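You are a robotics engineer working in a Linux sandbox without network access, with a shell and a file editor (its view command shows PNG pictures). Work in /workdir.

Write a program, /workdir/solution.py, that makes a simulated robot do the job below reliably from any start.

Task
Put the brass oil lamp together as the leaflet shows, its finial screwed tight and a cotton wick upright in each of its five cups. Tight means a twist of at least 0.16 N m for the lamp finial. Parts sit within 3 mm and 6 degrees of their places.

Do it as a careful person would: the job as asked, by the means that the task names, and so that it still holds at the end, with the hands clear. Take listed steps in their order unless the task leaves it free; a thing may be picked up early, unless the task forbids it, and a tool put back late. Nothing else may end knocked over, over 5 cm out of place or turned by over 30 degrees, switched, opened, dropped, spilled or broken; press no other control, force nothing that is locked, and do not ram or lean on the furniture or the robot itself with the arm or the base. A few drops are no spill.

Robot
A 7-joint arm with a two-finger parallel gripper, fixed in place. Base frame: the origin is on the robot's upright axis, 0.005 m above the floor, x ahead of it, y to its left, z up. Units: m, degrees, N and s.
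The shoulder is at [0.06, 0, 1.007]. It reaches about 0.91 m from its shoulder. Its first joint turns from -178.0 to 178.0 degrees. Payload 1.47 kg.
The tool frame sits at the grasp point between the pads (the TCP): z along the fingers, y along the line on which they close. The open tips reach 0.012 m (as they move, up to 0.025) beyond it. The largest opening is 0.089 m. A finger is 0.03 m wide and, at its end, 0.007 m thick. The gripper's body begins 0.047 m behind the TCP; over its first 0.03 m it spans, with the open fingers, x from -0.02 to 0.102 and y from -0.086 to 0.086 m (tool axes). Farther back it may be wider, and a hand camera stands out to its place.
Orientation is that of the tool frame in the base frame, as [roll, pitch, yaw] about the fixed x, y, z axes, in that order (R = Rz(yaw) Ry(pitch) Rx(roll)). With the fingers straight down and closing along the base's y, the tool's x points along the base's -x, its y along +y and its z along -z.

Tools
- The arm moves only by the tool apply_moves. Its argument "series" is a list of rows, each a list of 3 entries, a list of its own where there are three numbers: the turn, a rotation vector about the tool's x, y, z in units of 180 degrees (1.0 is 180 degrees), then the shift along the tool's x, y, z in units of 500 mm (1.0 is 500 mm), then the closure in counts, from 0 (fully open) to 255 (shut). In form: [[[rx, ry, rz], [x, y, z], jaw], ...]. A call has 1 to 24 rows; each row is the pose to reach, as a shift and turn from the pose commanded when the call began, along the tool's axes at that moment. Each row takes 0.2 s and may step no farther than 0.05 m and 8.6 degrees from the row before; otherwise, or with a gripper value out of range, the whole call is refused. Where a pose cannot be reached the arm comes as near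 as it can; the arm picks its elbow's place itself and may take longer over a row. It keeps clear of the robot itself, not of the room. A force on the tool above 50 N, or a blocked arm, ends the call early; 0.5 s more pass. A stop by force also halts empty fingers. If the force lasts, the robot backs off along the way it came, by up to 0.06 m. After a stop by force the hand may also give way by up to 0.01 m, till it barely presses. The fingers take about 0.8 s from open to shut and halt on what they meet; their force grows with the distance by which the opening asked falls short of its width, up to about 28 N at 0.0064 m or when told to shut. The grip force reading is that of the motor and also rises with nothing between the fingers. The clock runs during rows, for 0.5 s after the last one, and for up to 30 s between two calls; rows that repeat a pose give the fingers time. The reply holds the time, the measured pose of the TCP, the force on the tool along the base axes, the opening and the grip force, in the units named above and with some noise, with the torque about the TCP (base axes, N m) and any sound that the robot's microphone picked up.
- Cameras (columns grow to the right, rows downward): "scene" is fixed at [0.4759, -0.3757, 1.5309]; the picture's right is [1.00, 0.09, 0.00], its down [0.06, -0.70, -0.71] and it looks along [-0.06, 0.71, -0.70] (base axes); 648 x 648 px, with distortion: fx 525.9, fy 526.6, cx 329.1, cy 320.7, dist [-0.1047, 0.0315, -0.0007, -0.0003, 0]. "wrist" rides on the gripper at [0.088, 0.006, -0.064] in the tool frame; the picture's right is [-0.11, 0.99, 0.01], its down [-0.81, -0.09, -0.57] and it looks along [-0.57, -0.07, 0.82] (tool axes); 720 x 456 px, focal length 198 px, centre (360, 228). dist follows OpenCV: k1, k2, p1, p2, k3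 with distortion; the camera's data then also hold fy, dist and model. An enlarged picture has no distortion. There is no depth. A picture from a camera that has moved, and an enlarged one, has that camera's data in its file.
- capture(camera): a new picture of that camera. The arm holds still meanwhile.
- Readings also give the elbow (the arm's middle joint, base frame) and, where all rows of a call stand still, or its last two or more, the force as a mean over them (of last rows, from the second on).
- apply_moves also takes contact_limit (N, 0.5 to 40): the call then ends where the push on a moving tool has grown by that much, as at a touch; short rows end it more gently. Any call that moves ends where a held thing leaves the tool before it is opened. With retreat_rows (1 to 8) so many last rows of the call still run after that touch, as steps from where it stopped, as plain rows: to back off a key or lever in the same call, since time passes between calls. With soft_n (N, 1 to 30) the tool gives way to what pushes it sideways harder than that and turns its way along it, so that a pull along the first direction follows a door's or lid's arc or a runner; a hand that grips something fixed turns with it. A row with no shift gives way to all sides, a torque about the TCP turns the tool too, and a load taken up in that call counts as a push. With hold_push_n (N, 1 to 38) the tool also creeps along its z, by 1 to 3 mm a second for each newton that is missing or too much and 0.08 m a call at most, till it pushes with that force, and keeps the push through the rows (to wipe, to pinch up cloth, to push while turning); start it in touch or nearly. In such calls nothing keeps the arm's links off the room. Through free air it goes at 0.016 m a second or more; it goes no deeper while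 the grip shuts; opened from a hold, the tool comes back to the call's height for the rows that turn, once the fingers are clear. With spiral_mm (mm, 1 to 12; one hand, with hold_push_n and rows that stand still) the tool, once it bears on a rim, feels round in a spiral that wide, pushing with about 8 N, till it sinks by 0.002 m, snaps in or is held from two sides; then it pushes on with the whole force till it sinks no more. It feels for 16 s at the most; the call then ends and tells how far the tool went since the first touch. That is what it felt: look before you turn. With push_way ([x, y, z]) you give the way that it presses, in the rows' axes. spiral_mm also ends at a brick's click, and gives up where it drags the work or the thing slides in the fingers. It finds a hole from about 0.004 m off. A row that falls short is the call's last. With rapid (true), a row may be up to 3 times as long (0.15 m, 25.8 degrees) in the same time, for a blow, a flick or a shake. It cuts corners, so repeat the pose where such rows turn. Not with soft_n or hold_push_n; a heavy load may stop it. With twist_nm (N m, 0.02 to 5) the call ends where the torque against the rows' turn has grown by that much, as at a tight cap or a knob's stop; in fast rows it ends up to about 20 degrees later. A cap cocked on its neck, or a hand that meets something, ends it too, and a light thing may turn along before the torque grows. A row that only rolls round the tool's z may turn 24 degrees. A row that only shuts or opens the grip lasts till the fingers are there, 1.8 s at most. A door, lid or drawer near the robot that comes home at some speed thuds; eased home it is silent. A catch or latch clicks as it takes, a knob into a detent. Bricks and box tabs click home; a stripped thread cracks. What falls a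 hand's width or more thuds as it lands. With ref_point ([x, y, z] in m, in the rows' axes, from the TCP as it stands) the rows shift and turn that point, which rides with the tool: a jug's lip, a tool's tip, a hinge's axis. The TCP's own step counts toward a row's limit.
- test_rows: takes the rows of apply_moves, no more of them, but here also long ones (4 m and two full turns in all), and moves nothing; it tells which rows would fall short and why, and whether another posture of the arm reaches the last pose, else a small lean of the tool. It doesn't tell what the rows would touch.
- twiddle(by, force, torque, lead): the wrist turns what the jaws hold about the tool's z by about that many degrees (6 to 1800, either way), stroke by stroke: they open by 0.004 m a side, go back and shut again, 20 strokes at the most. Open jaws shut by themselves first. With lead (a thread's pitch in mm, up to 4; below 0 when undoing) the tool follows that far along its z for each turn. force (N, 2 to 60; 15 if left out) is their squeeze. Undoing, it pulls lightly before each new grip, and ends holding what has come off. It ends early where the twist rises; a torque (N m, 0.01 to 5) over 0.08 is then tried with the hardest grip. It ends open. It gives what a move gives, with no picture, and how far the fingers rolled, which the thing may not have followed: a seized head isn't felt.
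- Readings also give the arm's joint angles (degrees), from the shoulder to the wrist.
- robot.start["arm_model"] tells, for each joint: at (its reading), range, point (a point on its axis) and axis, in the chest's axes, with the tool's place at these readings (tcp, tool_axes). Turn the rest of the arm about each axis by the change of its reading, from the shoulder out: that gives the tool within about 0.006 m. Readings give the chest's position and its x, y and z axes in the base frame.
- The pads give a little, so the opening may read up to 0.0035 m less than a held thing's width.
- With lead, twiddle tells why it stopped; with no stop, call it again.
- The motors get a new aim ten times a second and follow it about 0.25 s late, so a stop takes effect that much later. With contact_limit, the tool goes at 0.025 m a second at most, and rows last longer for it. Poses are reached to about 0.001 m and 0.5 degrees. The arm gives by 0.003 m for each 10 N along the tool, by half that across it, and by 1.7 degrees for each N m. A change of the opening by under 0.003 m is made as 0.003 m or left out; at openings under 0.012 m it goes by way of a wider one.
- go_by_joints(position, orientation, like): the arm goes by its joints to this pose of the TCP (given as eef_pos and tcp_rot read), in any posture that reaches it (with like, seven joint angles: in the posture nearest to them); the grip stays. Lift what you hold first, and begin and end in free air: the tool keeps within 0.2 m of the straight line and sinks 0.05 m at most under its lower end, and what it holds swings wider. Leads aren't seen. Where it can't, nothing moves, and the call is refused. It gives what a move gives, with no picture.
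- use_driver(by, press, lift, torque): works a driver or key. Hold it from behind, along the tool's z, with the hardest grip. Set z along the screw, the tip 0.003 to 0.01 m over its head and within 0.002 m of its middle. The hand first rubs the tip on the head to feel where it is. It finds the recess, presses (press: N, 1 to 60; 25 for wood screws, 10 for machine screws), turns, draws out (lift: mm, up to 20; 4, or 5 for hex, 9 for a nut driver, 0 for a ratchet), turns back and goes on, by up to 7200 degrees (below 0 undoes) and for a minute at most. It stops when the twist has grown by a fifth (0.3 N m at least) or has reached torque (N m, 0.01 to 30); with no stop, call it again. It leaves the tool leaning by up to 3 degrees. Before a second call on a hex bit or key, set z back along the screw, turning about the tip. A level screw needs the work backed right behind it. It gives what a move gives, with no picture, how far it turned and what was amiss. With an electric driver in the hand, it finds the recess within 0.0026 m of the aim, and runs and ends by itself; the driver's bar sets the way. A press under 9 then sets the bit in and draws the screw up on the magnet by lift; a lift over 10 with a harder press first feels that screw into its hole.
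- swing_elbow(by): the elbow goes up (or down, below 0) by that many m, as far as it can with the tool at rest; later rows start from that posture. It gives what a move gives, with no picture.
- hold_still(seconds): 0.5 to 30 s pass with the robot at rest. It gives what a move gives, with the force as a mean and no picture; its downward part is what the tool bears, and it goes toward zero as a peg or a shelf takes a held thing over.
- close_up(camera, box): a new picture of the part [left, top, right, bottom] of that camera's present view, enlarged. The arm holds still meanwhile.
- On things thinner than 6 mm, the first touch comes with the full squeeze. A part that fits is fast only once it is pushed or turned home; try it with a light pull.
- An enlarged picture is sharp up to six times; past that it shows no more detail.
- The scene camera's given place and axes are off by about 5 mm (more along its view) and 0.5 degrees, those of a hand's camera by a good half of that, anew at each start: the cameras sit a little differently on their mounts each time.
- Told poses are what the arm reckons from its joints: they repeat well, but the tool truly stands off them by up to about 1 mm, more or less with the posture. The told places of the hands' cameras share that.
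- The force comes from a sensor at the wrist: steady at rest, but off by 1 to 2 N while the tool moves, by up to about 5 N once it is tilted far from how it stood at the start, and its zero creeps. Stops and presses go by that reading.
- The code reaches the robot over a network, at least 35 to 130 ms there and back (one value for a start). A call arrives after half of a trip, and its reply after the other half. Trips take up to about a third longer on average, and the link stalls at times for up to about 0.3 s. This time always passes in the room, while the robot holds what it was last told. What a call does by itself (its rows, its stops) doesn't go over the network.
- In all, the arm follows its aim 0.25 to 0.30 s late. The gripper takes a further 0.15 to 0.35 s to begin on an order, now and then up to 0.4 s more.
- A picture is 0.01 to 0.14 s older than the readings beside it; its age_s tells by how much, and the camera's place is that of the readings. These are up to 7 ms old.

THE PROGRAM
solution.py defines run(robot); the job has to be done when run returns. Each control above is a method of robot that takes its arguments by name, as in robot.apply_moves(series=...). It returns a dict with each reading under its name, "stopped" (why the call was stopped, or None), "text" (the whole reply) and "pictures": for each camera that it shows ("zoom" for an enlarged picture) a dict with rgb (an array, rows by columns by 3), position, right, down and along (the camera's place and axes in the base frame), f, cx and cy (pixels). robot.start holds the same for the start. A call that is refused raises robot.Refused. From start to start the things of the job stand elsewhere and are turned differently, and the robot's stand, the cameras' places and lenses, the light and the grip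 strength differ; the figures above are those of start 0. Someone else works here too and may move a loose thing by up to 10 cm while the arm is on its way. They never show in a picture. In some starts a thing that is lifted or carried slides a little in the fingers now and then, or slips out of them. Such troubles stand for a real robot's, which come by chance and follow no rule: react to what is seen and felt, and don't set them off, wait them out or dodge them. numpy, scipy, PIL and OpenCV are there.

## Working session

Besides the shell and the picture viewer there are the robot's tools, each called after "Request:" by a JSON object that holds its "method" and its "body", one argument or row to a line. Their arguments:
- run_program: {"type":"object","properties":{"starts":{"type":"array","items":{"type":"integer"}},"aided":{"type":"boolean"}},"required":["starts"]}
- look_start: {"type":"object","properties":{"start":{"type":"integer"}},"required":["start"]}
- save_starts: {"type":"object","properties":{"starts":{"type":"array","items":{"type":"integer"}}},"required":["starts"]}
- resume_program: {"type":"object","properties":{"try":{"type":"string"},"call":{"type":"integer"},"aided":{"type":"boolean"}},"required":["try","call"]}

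Start 0 reads:
time: 0.0
eef_pos: [0.0185, 0.3568, 1.0662]
tcp_rot: [-179.9, 0.0, 180.0]
contact_force: [0.0, 0.0, 0.0]
moment: [0.0, 0.0, 0.0]
opening: 0.0888
grip_force: 0.0
joint angles: [96.4, -23.2, 0.2, 123.4, 0.1, 79.9, -83.4]
elbow: [0.0672, -0.0669, 1.2971]
chest position: [0.0, 0.0001, 1.007]
chest axes: [[1.0, 0.0, 0.0], [0.0, 1.0, 0.0], [0.0, 0.0, 1.0]]
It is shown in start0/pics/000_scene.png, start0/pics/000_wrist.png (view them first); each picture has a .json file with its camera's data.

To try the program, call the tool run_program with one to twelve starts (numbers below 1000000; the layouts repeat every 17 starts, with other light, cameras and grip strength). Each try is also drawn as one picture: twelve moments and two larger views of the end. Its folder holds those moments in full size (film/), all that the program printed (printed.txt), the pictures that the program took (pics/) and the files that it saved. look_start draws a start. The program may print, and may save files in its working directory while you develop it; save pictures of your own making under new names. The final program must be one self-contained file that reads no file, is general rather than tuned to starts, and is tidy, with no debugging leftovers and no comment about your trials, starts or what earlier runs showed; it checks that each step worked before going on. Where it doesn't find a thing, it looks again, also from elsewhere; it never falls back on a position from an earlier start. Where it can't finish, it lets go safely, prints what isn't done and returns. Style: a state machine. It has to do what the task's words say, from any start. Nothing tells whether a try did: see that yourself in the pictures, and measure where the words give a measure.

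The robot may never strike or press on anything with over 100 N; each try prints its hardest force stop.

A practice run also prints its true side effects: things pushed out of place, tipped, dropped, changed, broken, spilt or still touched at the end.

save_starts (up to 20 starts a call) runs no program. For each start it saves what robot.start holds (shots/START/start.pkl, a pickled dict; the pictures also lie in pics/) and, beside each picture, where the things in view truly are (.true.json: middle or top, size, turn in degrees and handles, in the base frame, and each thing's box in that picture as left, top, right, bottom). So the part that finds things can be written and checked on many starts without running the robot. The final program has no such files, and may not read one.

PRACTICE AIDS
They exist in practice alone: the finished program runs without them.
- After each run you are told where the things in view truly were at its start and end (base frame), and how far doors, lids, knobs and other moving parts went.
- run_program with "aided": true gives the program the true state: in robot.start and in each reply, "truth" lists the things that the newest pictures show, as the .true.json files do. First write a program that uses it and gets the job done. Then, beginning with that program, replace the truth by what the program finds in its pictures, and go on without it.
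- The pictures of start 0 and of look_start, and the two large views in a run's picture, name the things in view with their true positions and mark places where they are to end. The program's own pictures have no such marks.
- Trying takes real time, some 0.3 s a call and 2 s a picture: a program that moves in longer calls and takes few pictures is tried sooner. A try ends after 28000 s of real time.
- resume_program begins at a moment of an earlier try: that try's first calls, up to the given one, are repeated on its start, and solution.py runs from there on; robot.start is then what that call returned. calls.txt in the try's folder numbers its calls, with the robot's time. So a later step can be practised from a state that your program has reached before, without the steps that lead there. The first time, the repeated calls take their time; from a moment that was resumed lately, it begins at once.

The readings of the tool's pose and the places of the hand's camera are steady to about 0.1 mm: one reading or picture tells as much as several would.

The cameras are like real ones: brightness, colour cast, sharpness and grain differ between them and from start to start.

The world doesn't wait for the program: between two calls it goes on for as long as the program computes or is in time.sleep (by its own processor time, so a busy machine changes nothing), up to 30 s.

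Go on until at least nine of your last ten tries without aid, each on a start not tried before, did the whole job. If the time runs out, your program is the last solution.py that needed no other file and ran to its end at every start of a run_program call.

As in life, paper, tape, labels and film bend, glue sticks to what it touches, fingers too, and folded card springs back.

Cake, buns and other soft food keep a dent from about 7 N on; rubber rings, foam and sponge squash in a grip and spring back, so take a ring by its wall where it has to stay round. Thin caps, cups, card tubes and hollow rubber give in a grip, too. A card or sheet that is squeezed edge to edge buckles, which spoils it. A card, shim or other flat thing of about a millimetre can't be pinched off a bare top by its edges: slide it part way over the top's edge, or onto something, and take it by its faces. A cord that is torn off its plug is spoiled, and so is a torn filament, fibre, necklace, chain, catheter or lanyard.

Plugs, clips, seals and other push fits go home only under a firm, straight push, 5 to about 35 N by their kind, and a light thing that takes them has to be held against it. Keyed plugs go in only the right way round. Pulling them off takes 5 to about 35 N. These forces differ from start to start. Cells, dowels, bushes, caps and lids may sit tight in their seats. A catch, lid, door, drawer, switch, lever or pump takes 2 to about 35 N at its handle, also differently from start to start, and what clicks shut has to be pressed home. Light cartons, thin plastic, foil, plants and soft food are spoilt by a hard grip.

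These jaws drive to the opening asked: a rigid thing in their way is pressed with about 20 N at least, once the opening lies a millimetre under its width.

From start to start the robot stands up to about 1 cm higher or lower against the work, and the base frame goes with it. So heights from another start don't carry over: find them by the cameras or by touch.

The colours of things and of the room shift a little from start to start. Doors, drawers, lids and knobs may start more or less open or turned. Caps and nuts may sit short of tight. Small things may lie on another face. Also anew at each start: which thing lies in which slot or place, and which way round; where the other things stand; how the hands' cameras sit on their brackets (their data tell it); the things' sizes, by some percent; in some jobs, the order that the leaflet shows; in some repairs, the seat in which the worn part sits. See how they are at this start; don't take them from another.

```bash
cd /workdir; ls -laR . | head -50; cat start0/pics/*.json; nproc; free -g; python3 -c "import cv2,scipy,numpy,sys;print(cv2.__version__,scipy.__version__,numpy.__version__,sys.version)"
```

```text
.:
total 16
drwxr-xr-x  4 agent agent 4096 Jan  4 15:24 .
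drwxr-xr-x 22 root  root  4096 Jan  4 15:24 ..
drwxr-xr-x  2 agent agent 4096 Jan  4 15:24 pics
drwxr-xr-x  3 agent agent 4096 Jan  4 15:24 start0

./pics:
total 8
drwxr-xr-x 2 agent agent 4096 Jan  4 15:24 .
drwxr-xr-x 4 agent agent 4096 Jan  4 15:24 ..

./start0:
total 12
drwxr-xr-x 3 agent agent 4096 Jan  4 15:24 .
drwxr-xr-x 4 agent agent 4096 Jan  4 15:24 ..
drwxr-xr-x 2 agent agent 4096 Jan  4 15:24 pics

./start0/pics:
total 1116
drwxr-xr-x 2 agent agent   4096 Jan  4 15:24 .
drwxr-xr-x 3 agent agent   4096 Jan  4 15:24 ..
-rw-r--r-- 1 agent agent    276 Jan  1  1970 000_scene.json
-rw-r--r-- 1 agent agent 608440 Jan  1  1970 000_scene.png
-rw-r--r-- 1 agent agent    198 Jan  1  1970 000_wrist.json
-rw-r--r-- 1 agent agent 512747 Jan  1  1970 000_wrist.png
{"position": [0.4759, -0.3757, 1.5309], "right": [0.9959, 0.0907, 0.0], "down": [0.0635, -0.6973, -0.714], "along": [-0.0647, 0.711, -0.7002], "f": 525.9, "cx": 329.1, "cy": 320.7, "fy": 526.6, "dist": [-0.1047, 0.0315, -0.0007, -0.0003, 0], "model": "radial", "age_s": 0.023}{"position": [-0.0693, 0.3616, 1.13], "right": [0.115, 0.9933, -0.0084], "down": [0.8138, -0.0895, 0.5743], "along": [0.5698, -0.0729, -0.8186], "f": 198.0, "cx": 360.0, "cy": 228.0, "age_s": 0.052}2
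               total        used        free      shared  buff/cache   available
Mem:               3           0           3           0           0           3
Swap:              0           0           0
4.12.0 1.16.1 2.3.5 3.13.15 (main, Aug  5 2026, 12:25:43) [GCC 15.3.0]
```

View /workdir/start0/pics/000_scene.png

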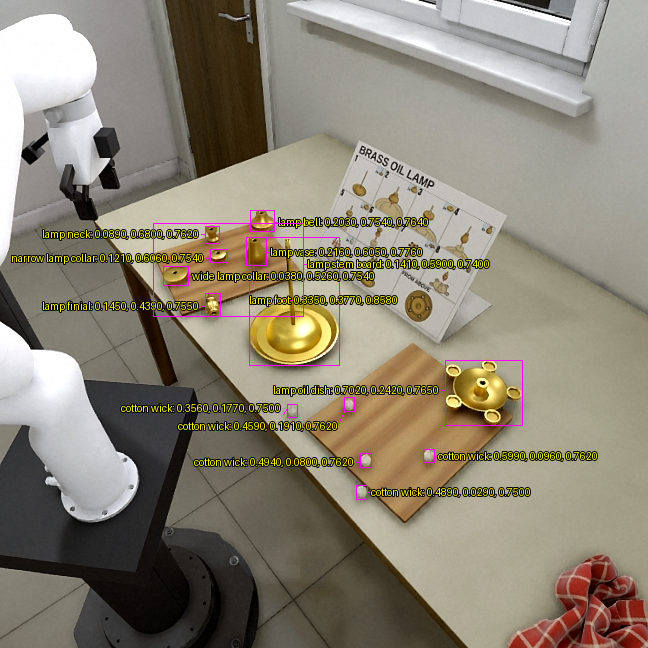

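View /workdir/start0/pics/000_wrist.png

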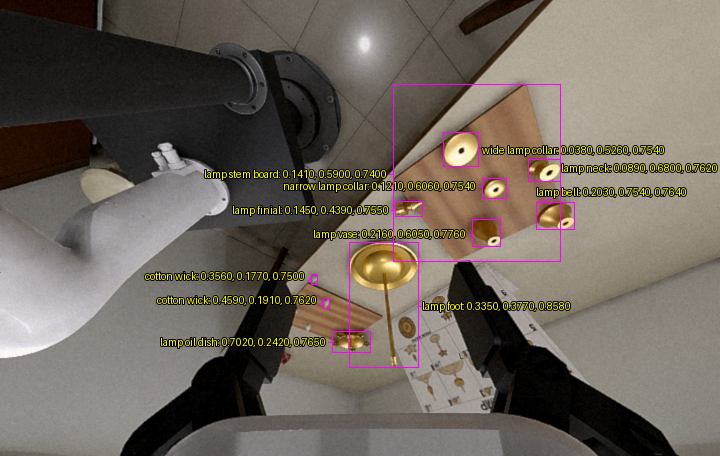

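Request:
{"method": "save_starts", "body": {
  "starts": [0,1,2,3,4,5,6,7,8,9,10,11,12,13,14,15,16,17,18,19]
}}

```text
shots/0: start.pkl, pics/000_scene.true.json, pics/000_wrist.true.json
shots/1: start.pkl, pics/000_scene.true.json, pics/000_wrist.true.json
shots/2: start.pkl, pics/000_scene.true.json, pics/000_wrist.true.json
shots/3: start.pkl, pics/000_scene.true.json, pics/000_wrist.true.json
shots/4: start.pkl, pics/000_scene.true.json, pics/000_wrist.true.json
shots/5: start.pkl, pics/000_scene.true.json, pics/000_wrist.true.json
shots/6: start.pkl, pics/000_scene.true.json, pics/000_wrist.true.json
shots/7: start.pkl, pics/000_scene.true.json, pics/000_wrist.true.json
shots/8: start.pkl, pics/000_scene.true.json, pics/000_wrist.true.json
shots/9: start.pkl, pics/000_scene.true.json, pics/000_wrist.true.json
shots/10: start.pkl, pics/000_scene.true.json, pics/000_wrist.true.json
shots/11: start.pkl, pics/000_scene.true.json, pics/000_wrist.true.json
shots/12: start.pkl, pics/000_scene.true.json, pics/000_wrist.true.json
shots/13: start.pkl, pics/000_scene.true.json, pics/000_wrist.true.json
shots/14: start.pkl, pics/000_scene.true.json, pics/000_wrist.true.json
shots/15: start.pkl, pics/000_scene.true.json, pics/000_wrist.true.json
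shots/16: start.pkl, pics/000_scene.true.json, pics/000_wrist.true.json
shots/17: start.pkl, pics/000_scene.true.json, pics/000_wrist.true.json
shots/18: start.pkl, pics/000_scene.true.json, pics/000_wrist.true.json
shots/19: start.pkl, pics/000_scene.true.json, pics/000_wrist.true.json
```

```bash
cd /workdir; ls -R shots/0; cat shots/0/pics/000_scene.true.json; echo; python3 -c "
import pickle
d=pickle.load(open('shots/0/start.pkl','rb'))
for k,v in d.items():
    if k=='pictures':
        for c,p in v.items():
            print(c,{a:(b if a!='rgb' else b.shape) for a,b in p.items()})
    else: print(k,repr(v))
"; pip list 2>/dev/null; which gcc g++ cc
```

```text
shots/0:
pics
start.pkl

shots/0/pics:
000_scene.json
000_scene.png
000_scene.true.json
000_wrist.json
000_wrist.png
000_wrist.true.json
{"time_s": 0.0, "things": [{"name": "lamp foot", "centre": [0.335, 0.377, 0.858], "size": [0.186, 0.186, 0.246], "yaw": 128.0, "tilt": 0, "foot_top_z": [0.735, 0.981], "box": [249, 237, 339, 365]}, {"name": "lamp bell", "centre": [0.203, 0.754, 0.764], "size": [0.06, 0.06, 0.037], "yaw": 105.0, "tilt": 0, "foot_top_z": [0.746, 0.783], "box": [250, 210, 274, 231]}, {"name": "wide lamp collar", "centre": [0.038, 0.526, 0.754], "size": [0.056, 0.056, 0.016], "yaw": 144.0, "tilt": 0, "foot_top_z": [0.746, 0.762], "box": [163, 266, 188, 285]}, {"name": "lamp vase", "centre": [0.216, 0.605, 0.776], "size": [0.047, 0.047, 0.059], "yaw": -37.0, "tilt": 0, "foot_top_z": [0.746, 0.805], "box": [246, 237, 266, 265]}, {"name": "narrow lamp collar", "centre": [0.121, 0.606, 0.754], "size": [0.039, 0.039, 0.016], "yaw": 122.0, "tilt": 0, "foot_top_z": [0.746, 0.762], "box": [210, 249, 227, 262]}, {"name": "lamp neck", "centre": [0.089, 0.68, 0.762], "size": [0.03, 0.03, 0.032], "yaw": 131.0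, "tilt": 0, "foot_top_z": [0.746, 0.778], "box": [205, 226, 219, 243]}, {"name": "lamp oil dish", "centre": [0.702, 0.242, 0.765], "size": [0.145, 0.139, 0.039], "yaw": -22.0, "tilt": 0, "foot_top_z": [0.746, 0.785], "box": [445, 360, 522, 425]}, {"name": "cotton wick", "centre": [0.459, 0.191, 0.762], "size": [0.017, 0.017, 0.031], "yaw": 155.0, "tilt": 0, "foot_top_z": [0.746, 0.777], "box": [344, 397, 354, 411]}, {"name": "cotton wick", "centre": [0.356, 0.177, 0.75], "size": [0.017, 0.017, 0.031], "yaw": -58.0, "tilt": 0, "foot_top_z": [0.735, 0.766], "box": [287, 404, 297, 417]}, {"name": "cotton wick", "centre": [0.599, 0.096, 0.762], "size": [0.017, 0.017, 0.031], "yaw": 81.0, "tilt": 0, "foot_top_z": [0.746, 0.777], "box": [423, 449, 434, 462]}, {"name": "cotton wick", "centre": [0.489, 0.029, 0.75], "size": [0.017, 0.017, 0.031], "yaw": 115.0, "tilt": 0, "foot_top_z": [0.735, 0.766], "box": [356, 485, 367, 499]}, {"name": "cotton wick", "centre": [0.494, 0.08, 0.762], "size": [0.017, 0.017, 0.031], "yaw": 155.0, "tilt": 0, "foot_top_z": [0.746, 0.777], "box": [360, 453, 371, 467]}, {"name": "lamp finial", "centre": [0.145, 0.439, 0.755], "size": [0.031, 0.031, 0.056], "yaw": -76.0, "tilt": 76, "foot_top_z": [0.732, 0.777], "box": [205, 293, 220, 316]}, {"name": "lamp stem board", "centre": [0.141, 0.59, 0.74], "size": [0.247, 0.293, 0.011], "yaw": -57.0, "tilt": 0, "foot_top_z": [0.735, 0.746], "box": [153, 223, 303, 316]}]}
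stopped None
text 'time: 0.0\neef_pos: [0.0185, 0.3568, 1.0662]\ntcp_rot: [-179.9, 0.0, 180.0]\ncontact_force: [0.0, 0.0, 0.0]\nmoment: [0.0, 0.0, 0.0]\nopening: 0.0888\ngrip_force: 0.0\njoint angles: [96.4, -23.2, 0.2, 123.4, 0.1, 79.9, -83.4]\nelbow: [0.0672, -0.0669, 1.2971]\nchest position: [0.0, 0.0001, 1.007]\nchest axes: [[1.0, 0.0, 0.0], [0.0, 1.0, 0.0], [0.0, 0.0, 1.0]]'
time 0.0
eef_pos [0.0185, 0.3568, 1.0662]
tcp_rot [-179.9, 0.0, 180.0]
contact_force [0.0, 0.0, 0.0]
moment [0.0, 0.0, 0.0]
opening 0.0888
grip_force 0.0
joint angles [96.4, -23.2, 0.2, 123.4, 0.1, 79.9, -83.4]
elbow [0.0672, -0.0669, 1.2971]
chest position [0.0, 0.0001, 1.007]
chest axes [[1.0, 0.0, 0.0], [0.0, 1.0, 0.0], [0.0, 0.0, 1.0]]
scene {'position': array([ 0.4759, -0.3757,  1.5309]), 'right': array([0.9959, 0.0907, 0.    ]), 'down': array([ 0.0635, -0.6973, -0.714 ]), 'along': array([-0.0647,  0.711 , -0.7002]), 'f': 525.9, 'cx': 329.1, 'cy': 320.7, 'fy': 526.6, 'dist': array([-0.1047,  0.0315, -0.0007, -0.0003,  0.    ]), 'model': 'radial', 'age_s': 0.023, 'rgb': (648, 648, 3)}
wrist {'position': array([-0.0693,  0.3616,  1.13  ]), 'right': array([ 0.115 ,  0.9933, -0.0084]), 'down': array([ 0.8138, -0.0895,  0.5743]), 'along': array([ 0.5698, -0.0729, -0.8186]), 'f': 198.0, 'cx': 360.0, 'cy': 228.0, 'age_s': 0.052, 'rgb': (456, 720, 3)}
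arm_model {'at': [96.4, -23.23, 0.18, 123.39, 0.09, 79.9, -83.42], 'range': [[-175.0, 175.0], [-116.0, 118.0], [-175.0, 175.0], [-3.0, 181.0], [-175.0, 175.0], [-95.0, 178.0], [-175.0, 175.0]], 'point': [[0.06, 0.0, 0.0], [0.06, 0.0, 0.0], [0.0729, -0.1149, 0.2692], [0.0673, -0.0669, 0.29], [0.0272, 0.2816, 0.3058], [0.0272, 0.2816, 0.3058], [0.0185, 0.357, 0.2088]], 'axis': [[0.0, 0.0, 1.0], [-0.9938, -0.1116, 0.0], [0.044, -0.392, 0.9189], [-0.9934, -0.1144, -0.0012], [-0.1124, 0.9779, -0.1764], [-0.9935, -0.1141, 0.0003], [-0.0002, -0.0011, -1.0]], 'slides': [False, False, False, False, False, False, False], 'tcp': [0.0185, 0.3568, 0.059], 'tool_axes': [[-1.0, 0.0004, 0.0002], [0.0004, 1.0, -0.0011], [-0.0002, -0.0011, -1.0]]}which: no gcc in (/usr/local/sbin:/usr/local/bin:/usr/sbin:/usr/bin:/sbin:/bin)
which: no g++ in (/usr/local/sbin:/usr/local/bin:/usr/sbin:/usr/bin:/sbin:/bin)
which: no cc in (/usr/local/sbin:/usr/local/bin:/usr/sbin:/usr/bin:/sbin:/bin)
```

```bash
cd /workdir; mkdir -p my; python3 -c "
import pickle,numpy as np,cv2
ims=[]
for s in range(20):
    d=pickle.load(open(f'shots/{s}/start.pkl','rb'))
    im=d['pictures']['scene']['rgb'].copy()
    cv2.putText(im,str(s),(10,30),0,1,(255,0,0),2)
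    ims.append(im)
    print(s,im.shape,d['eef_pos'],d['tcp_rot'],d['joint angles'],d['chest position'],d['pictures']['scene']['position'],d['pictures']['scene']['f'],d['pictures']['wrist']['f'],d['pictures']['wrist']['rgb'].shape)
for k in range(3):
    a=ims[k*6:k*6+6]
    cv2.imwrite(f'my/m{k}.png',np.vstack([np.hstack(a[:3]),np.hstack(a[3:])])[...,::-1])
"; python3 -c "
import json
for s in range(20):
    print(s)
    for t in json.load(open(f'/workdir/shots/{s}/pics/000_scene.true.json'))['things']:
        print('  ',t['name'],t['centre'],t['size'],t['yaw'],t['tilt'],t['foot_top_z'])
" > my/all.txt; grep -E "finial|foot" my/all.txt; python3 -c "import pkgutil;print([m.name for m in pkgutil.iter_modules() if 'site-packages' in str(m.module_finder)])"
```

```text
0 (648, 648, 3) [0.0185, 0.3568, 1.0662] [-179.9, 0.0, 180.0] [96.4, -23.2, 0.2, 123.4, 0.1, 79.9, -83.4] [0.0, 0.0001, 1.007] [ 0.4759 -0.3757  1.5309] 525.9 198.0 (456, 720, 3)
1 (648, 648, 3) [0.2185, 0.2954, 1.044] [179.9, 0.0, -180.0] [62.6, -28.2, -0.6, 130.9, -0.3, 77.3, -117.9] [0.0002, -0.0001, 1.0068] [ 0.4709 -0.3976  1.4082] 654.7 206.3 (456, 720, 3)
2 (648, 648, 3) [0.4933, -0.2039, 0.9886] [-180.0, 0.0, -180.0] [-18.0, 1.0, -7.2, 112.1, 0.1, 66.9, 154.7] [0.0001, 0.0, 1.0069] [-0.0399  0.6534  1.3705] 696.2 239.4 (456, 720, 3)
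3 (648, 648, 3) [0.1883, 0.3925, 1.0337] [-180.0, 0.0, 180.0] [71.6, -12.7, 0.2, 119.4, 0.1, 73.3, -108.2] [0.0, 0.0002, 1.0071] [ 0.4498 -0.4708  1.9495] 733.3 248.0 (456, 720, 3)
4 (648, 648, 3) [0.4522, 0.0993, 1.027] [180.0, 0.0, -180.0] [94.9, -40.8, -61.3, 119.5, -35.2, 84.2, -135.1] [-0.0, 0.0002, 1.0071] [-0.0297  0.5841  1.5653] 681.8 220.4 (456, 720, 3)
5 (648, 648, 3) [0.1038, 0.3886, 1.0663] [-180.0, 0.0, -180.0] [83.1, -17.1, 0.4, 118.1, 0.1, 79.0, -96.5] [-0.0, -0.0001, 1.0068] [ 0.5534 -0.6597  1.7022] 783.5 243.3 (456, 720, 3)
6 (648, 648, 3) [0.4414, 0.1407, 0.9941] [179.9, 0.1, 180.0] [95.1, -34.1, -62.1, 124.6, -30.8, 75.2, -133.7] [-0.0, -0.0001, 1.007] [-0.7479  0.3506  1.5428] 737.3 198.3 (456, 720, 3)
7 (648, 648, 3) [0.4762, -0.2416, 1.0044] [-180.0, 0.0, -180.0] [-24.9, 1.0, -5.3, 109.6, 0.1, 69.4, 149.8] [-0.0002, -0.0, 1.007] [-0.0546 -0.5538  1.4004] 587.7 218.3 (456, 720, 3)
8 (648, 648, 3) [0.4612, 0.0369, 1.0485] [-179.9, 0.0, 180.0] [88.3, -43.0, -60.0, 116.4, -36.2, 89.0, -142.5] [0.0, -0.0001, 1.007] [-0.5424  0.4643  1.7681] 783.5 249.0 (456, 720, 3)
9 (648, 648, 3) [0.1052, 0.4462, 1.0848] [-179.9, -0.1, 179.9] [84.0, -5.8, 0.2, 104.0, 0.1, 81.9, -95.8] [-0.0001, -0.0001, 1.007] [ 0.4829 -0.52    1.8456] 791.3 228.8 (456, 720, 3)
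10 (648, 648, 3) [0.4358, -0.3088, 1.0298] [180.0, 0.0, 180.0] [-36.2, 1.4, -3.3, 104.9, 0.1, 73.6, 140.5] [-0.0001, -0.0001, 1.0069] [-0.1266 -0.4409  1.4249] 679.4 240.7 (456, 720, 3)
11 (648, 648, 3) [0.4881, -0.2167, 0.9932] [180.0, 0.0, 179.9] [-25.4, 1.0, -1.4, 111.4, 0.0, 67.6, 153.2] [-0.0001, 0.0001, 1.0073] [-0.1121 -0.5477  1.5518] 612.7 242.1 (456, 720, 3)
12 (648, 648, 3) [0.3301, 0.3367, 1.0285] [-180.0, 0.0, -180.0] [50.5, -9.1, 0.7, 116.6, 0.1, 72.5, -128.8] [0.0001, -0.0, 1.0069] [ 0.6572 -0.5446  1.8108] 799.2 210.3 (456, 720, 3)
13 (648, 648, 3) [0.4442, 0.2963, 1.0197] [-180.0, -0.1, -180.0] [34.5, 1.4, 3.2, 106.6, -0.1, 72.1, -142.4] [-0.0, -0.0, 1.007] [-0.3406  0.8546  1.8382] 807.2 207.7 (456, 720, 3)
14 (648, 648, 3) [0.3511, -0.268, 1.016] [179.9, 0.0, -180.0] [-42.3, -15.8, -0.3, 125.1, 0.0, 70.7, 137.4] [0.0003, -0.0, 1.0068] [0.0571 0.9536 1.5716] 799.2 203.8 (456, 720, 3)
15 (648, 648, 3) [0.3606, 0.0233, 1.0904] [-180.0, 0.1, 180.0] [64.5, -48.3, -36.6, 125.5, -26.6, 95.8, -144.6] [-0.0, 0.0001, 1.0071] [0.1314 0.779  1.4622] 662.1 225.0 (456, 720, 3)
16 (648, 648, 3) [0.2659, 0.3032, 0.9931] [180.0, 0.0, -179.9] [56.1, -20.9, -0.3, 133.4, -0.1, 67.5, -124.2] [-0.0, 0.0001, 1.0069] [ 0.8106 -0.171   1.5465] 615.3 200.9 (456, 720, 3)
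17 (648, 648, 3) [0.3978, 0.1, 1.0719] [180.0, 0.0, 180.0] [70.4, -34.7, -39.5, 122.5, -21.3, 85.9, -142.2] [0.0001, 0.0, 1.007] [-0.3872  0.3994  1.5445] 548.4 240.7 (456, 720, 3)
18 (648, 648, 3) [0.4201, 0.3302, 1.0559] [-180.0, 0.0, 180.0] [40.7, 1.7, 1.8, 100.3, 0.0, 78.0, -137.4] [-0.0, -0.0002, 1.007] [-0.2424  0.3565  1.6702] 669.2 228.7 (456, 720, 3)
19 (648, 648, 3) [0.4853, -0.2212, 0.9875] [179.9, -0.1, 180.0] [-20.5, 1.2, -7.1, 112.1, 0.2, 66.8, 152.4] [0.0001, 0.0, 1.007] [0.1661 0.4979 1.6321] 618.6 214.3 (456, 720, 3)
   lamp foot [0.335, 0.377, 0.858] [0.186, 0.186, 0.246] 128.0 0 [0.735, 0.981]
   lamp finial [0.145, 0.439, 0.755] [0.031, 0.031, 0.056] -76.0 76 [0.732, 0.777]
   lamp foot [0.346, 0.354, 0.853] [0.177, 0.177, 0.235] 43.0 0 [0.736, 0.97]
   lamp finial [0.009, 0.585, 0.763] [0.03, 0.03, 0.054] 126.0 90 [0.748, 0.778]
   lamp foot [0.492, 0.051, 0.847] [0.159, 0.159, 0.211] -136.0 0 [0.742, 0.953]
   lamp finial [0.404, 0.398, 0.767] [0.027, 0.027, 0.048] -133.0 90 [0.754, 0.781]
   lamp foot [0.335, 0.369, 0.854] [0.161, 0.161, 0.213] 31.0 0 [0.748, 0.961]
   lamp finial [0.045, 0.478, 0.774] [0.027, 0.027, 0.049] 150.0 90 [0.76, 0.788]
   lamp foot [0.458, 0.007, 0.843] [0.162, 0.162, 0.215] 64.0 0 [0.736, 0.951]
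   lamp finial [0.309, 0.273, 0.762] [0.027, 0.027, 0.049] -145.0 90 [0.748, 0.775]
   lamp foot [0.298, 0.388, 0.858] [0.174, 0.174, 0.231] -131.0 0 [0.743, 0.973]
   lamp finial [0.376, 0.638, 0.754] [0.029, 0.029, 0.053] 78.0 108 [0.731, 0.778]
   lamp foot [0.392, 0.37, 0.853] [0.179, 0.179, 0.238] 55.0 0 [0.734, 0.972]
   lamp finial [0.074, 0.573, 0.746] [0.03, 0.03, 0.054] -111.0 107 [0.721, 0.772]
   lamp foot [0.505, 0.019, 0.85] [0.166, 0.166, 0.221] -109.0 0 [0.74, 0.961]
   lamp finial [0.368, 0.402, 0.766] [0.028, 0.028, 0.05] -103.0 90 [0.752, 0.78]
   lamp foot [0.351, 0.243, 0.846] [0.162, 0.162, 0.214] 31.0 0 [0.739, 0.953]
   lamp finial [0.084, 0.501, 0.765] [0.027, 0.027, 0.049] -19.0 90 [0.752, 0.779]
   lamp foot [0.339, 0.352, 0.862] [0.186, 0.186, 0.246] 110.0 0 [0.739, 0.985]
   lamp finial [0.204, 0.687, 0.766] [0.031, 0.031, 0.056] 65.0 90 [0.751, 0.782]
   lamp foot [0.411, 0.002, 0.863] [0.173, 0.173, 0.23] 146.0 0 [0.748, 0.978]
   lamp finial [0.407, 0.392, 0.774] [0.029, 0.029, 0.052] 38.0 90 [0.759, 0.789]
   lamp foot [0.425, -0.127, 0.844] [0.163, 0.163, 0.216] -117.0 0 [0.736, 0.952]
   lamp finial [0.338, 0.121, 0.762] [0.027, 0.027, 0.049] 111.0 90 [0.746, 0.778]
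   lamp foot [0.331, 0.276, 0.864] [0.179, 0.179, 0.237] -19.0 0 [0.746, 0.983]
   lamp finial [0.063, 0.516, 0.772] [0.03, 0.03, 0.054] 34.0 90 [0.757, 0.787]
   lamp foot [0.431, 0.458, 0.863] [0.176, 0.176, 0.234] -85.0 0 [0.746, 0.98]
   lamp finial [0.25, 0.765, 0.773] [0.03, 0.03, 0.053] 50.0 90 [0.754, 0.792]
   lamp foot [0.414, -0.064, 0.851] [0.177, 0.177, 0.235] 80.0 0 [0.733, 0.968]
   lamp finial [0.661, 0.285, 0.745] [0.03, 0.03, 0.054] 48.0 108 [0.72, 0.771]
   lamp foot [0.425, 0.041, 0.843] [0.165, 0.165, 0.218] 113.0 0 [0.734, 0.952]
   lamp finial [0.261, 0.379, 0.751] [0.028, 0.028, 0.05] 138.0 78 [0.729, 0.773]
   lamp foot [0.42, 0.361, 0.837] [0.16, 0.16, 0.212] -92.0 0 [0.731, 0.943]
   lamp finial [0.251, 0.423, 0.749] [0.027, 0.027, 0.048] -44.0 68 [0.728, 0.771]
   lamp foot [0.334, 0.377, 0.858] [0.186, 0.186, 0.246] 128.0 0 [0.735, 0.981]
   lamp finial [0.145, 0.439, 0.755] [0.031, 0.031, 0.056] -76.0 76 [0.732, 0.777]
   lamp foot [0.346, 0.354, 0.853] [0.177, 0.177, 0.235] 43.0 0 [0.736, 0.97]
   lamp finial [0.009, 0.585, 0.763] [0.03, 0.03, 0.054] 126.0 90 [0.748, 0.778]
   lamp foot [0.492, 0.051, 0.847] [0.159, 0.159, 0.211] -136.0 0 [0.742, 0.953]
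   lamp finial [0.404, 0.398, 0.767] [0.027, 0.027, 0.048] -133.0 90 [0.754, 0.781]
['OpenGL', 'PIL', 'absl', 'etils', 'fsspec', 'glfw', 'importlib_resources', 'mujoco', 'numpy', 'scipy', 'typing_extensions', 'zipp']
```

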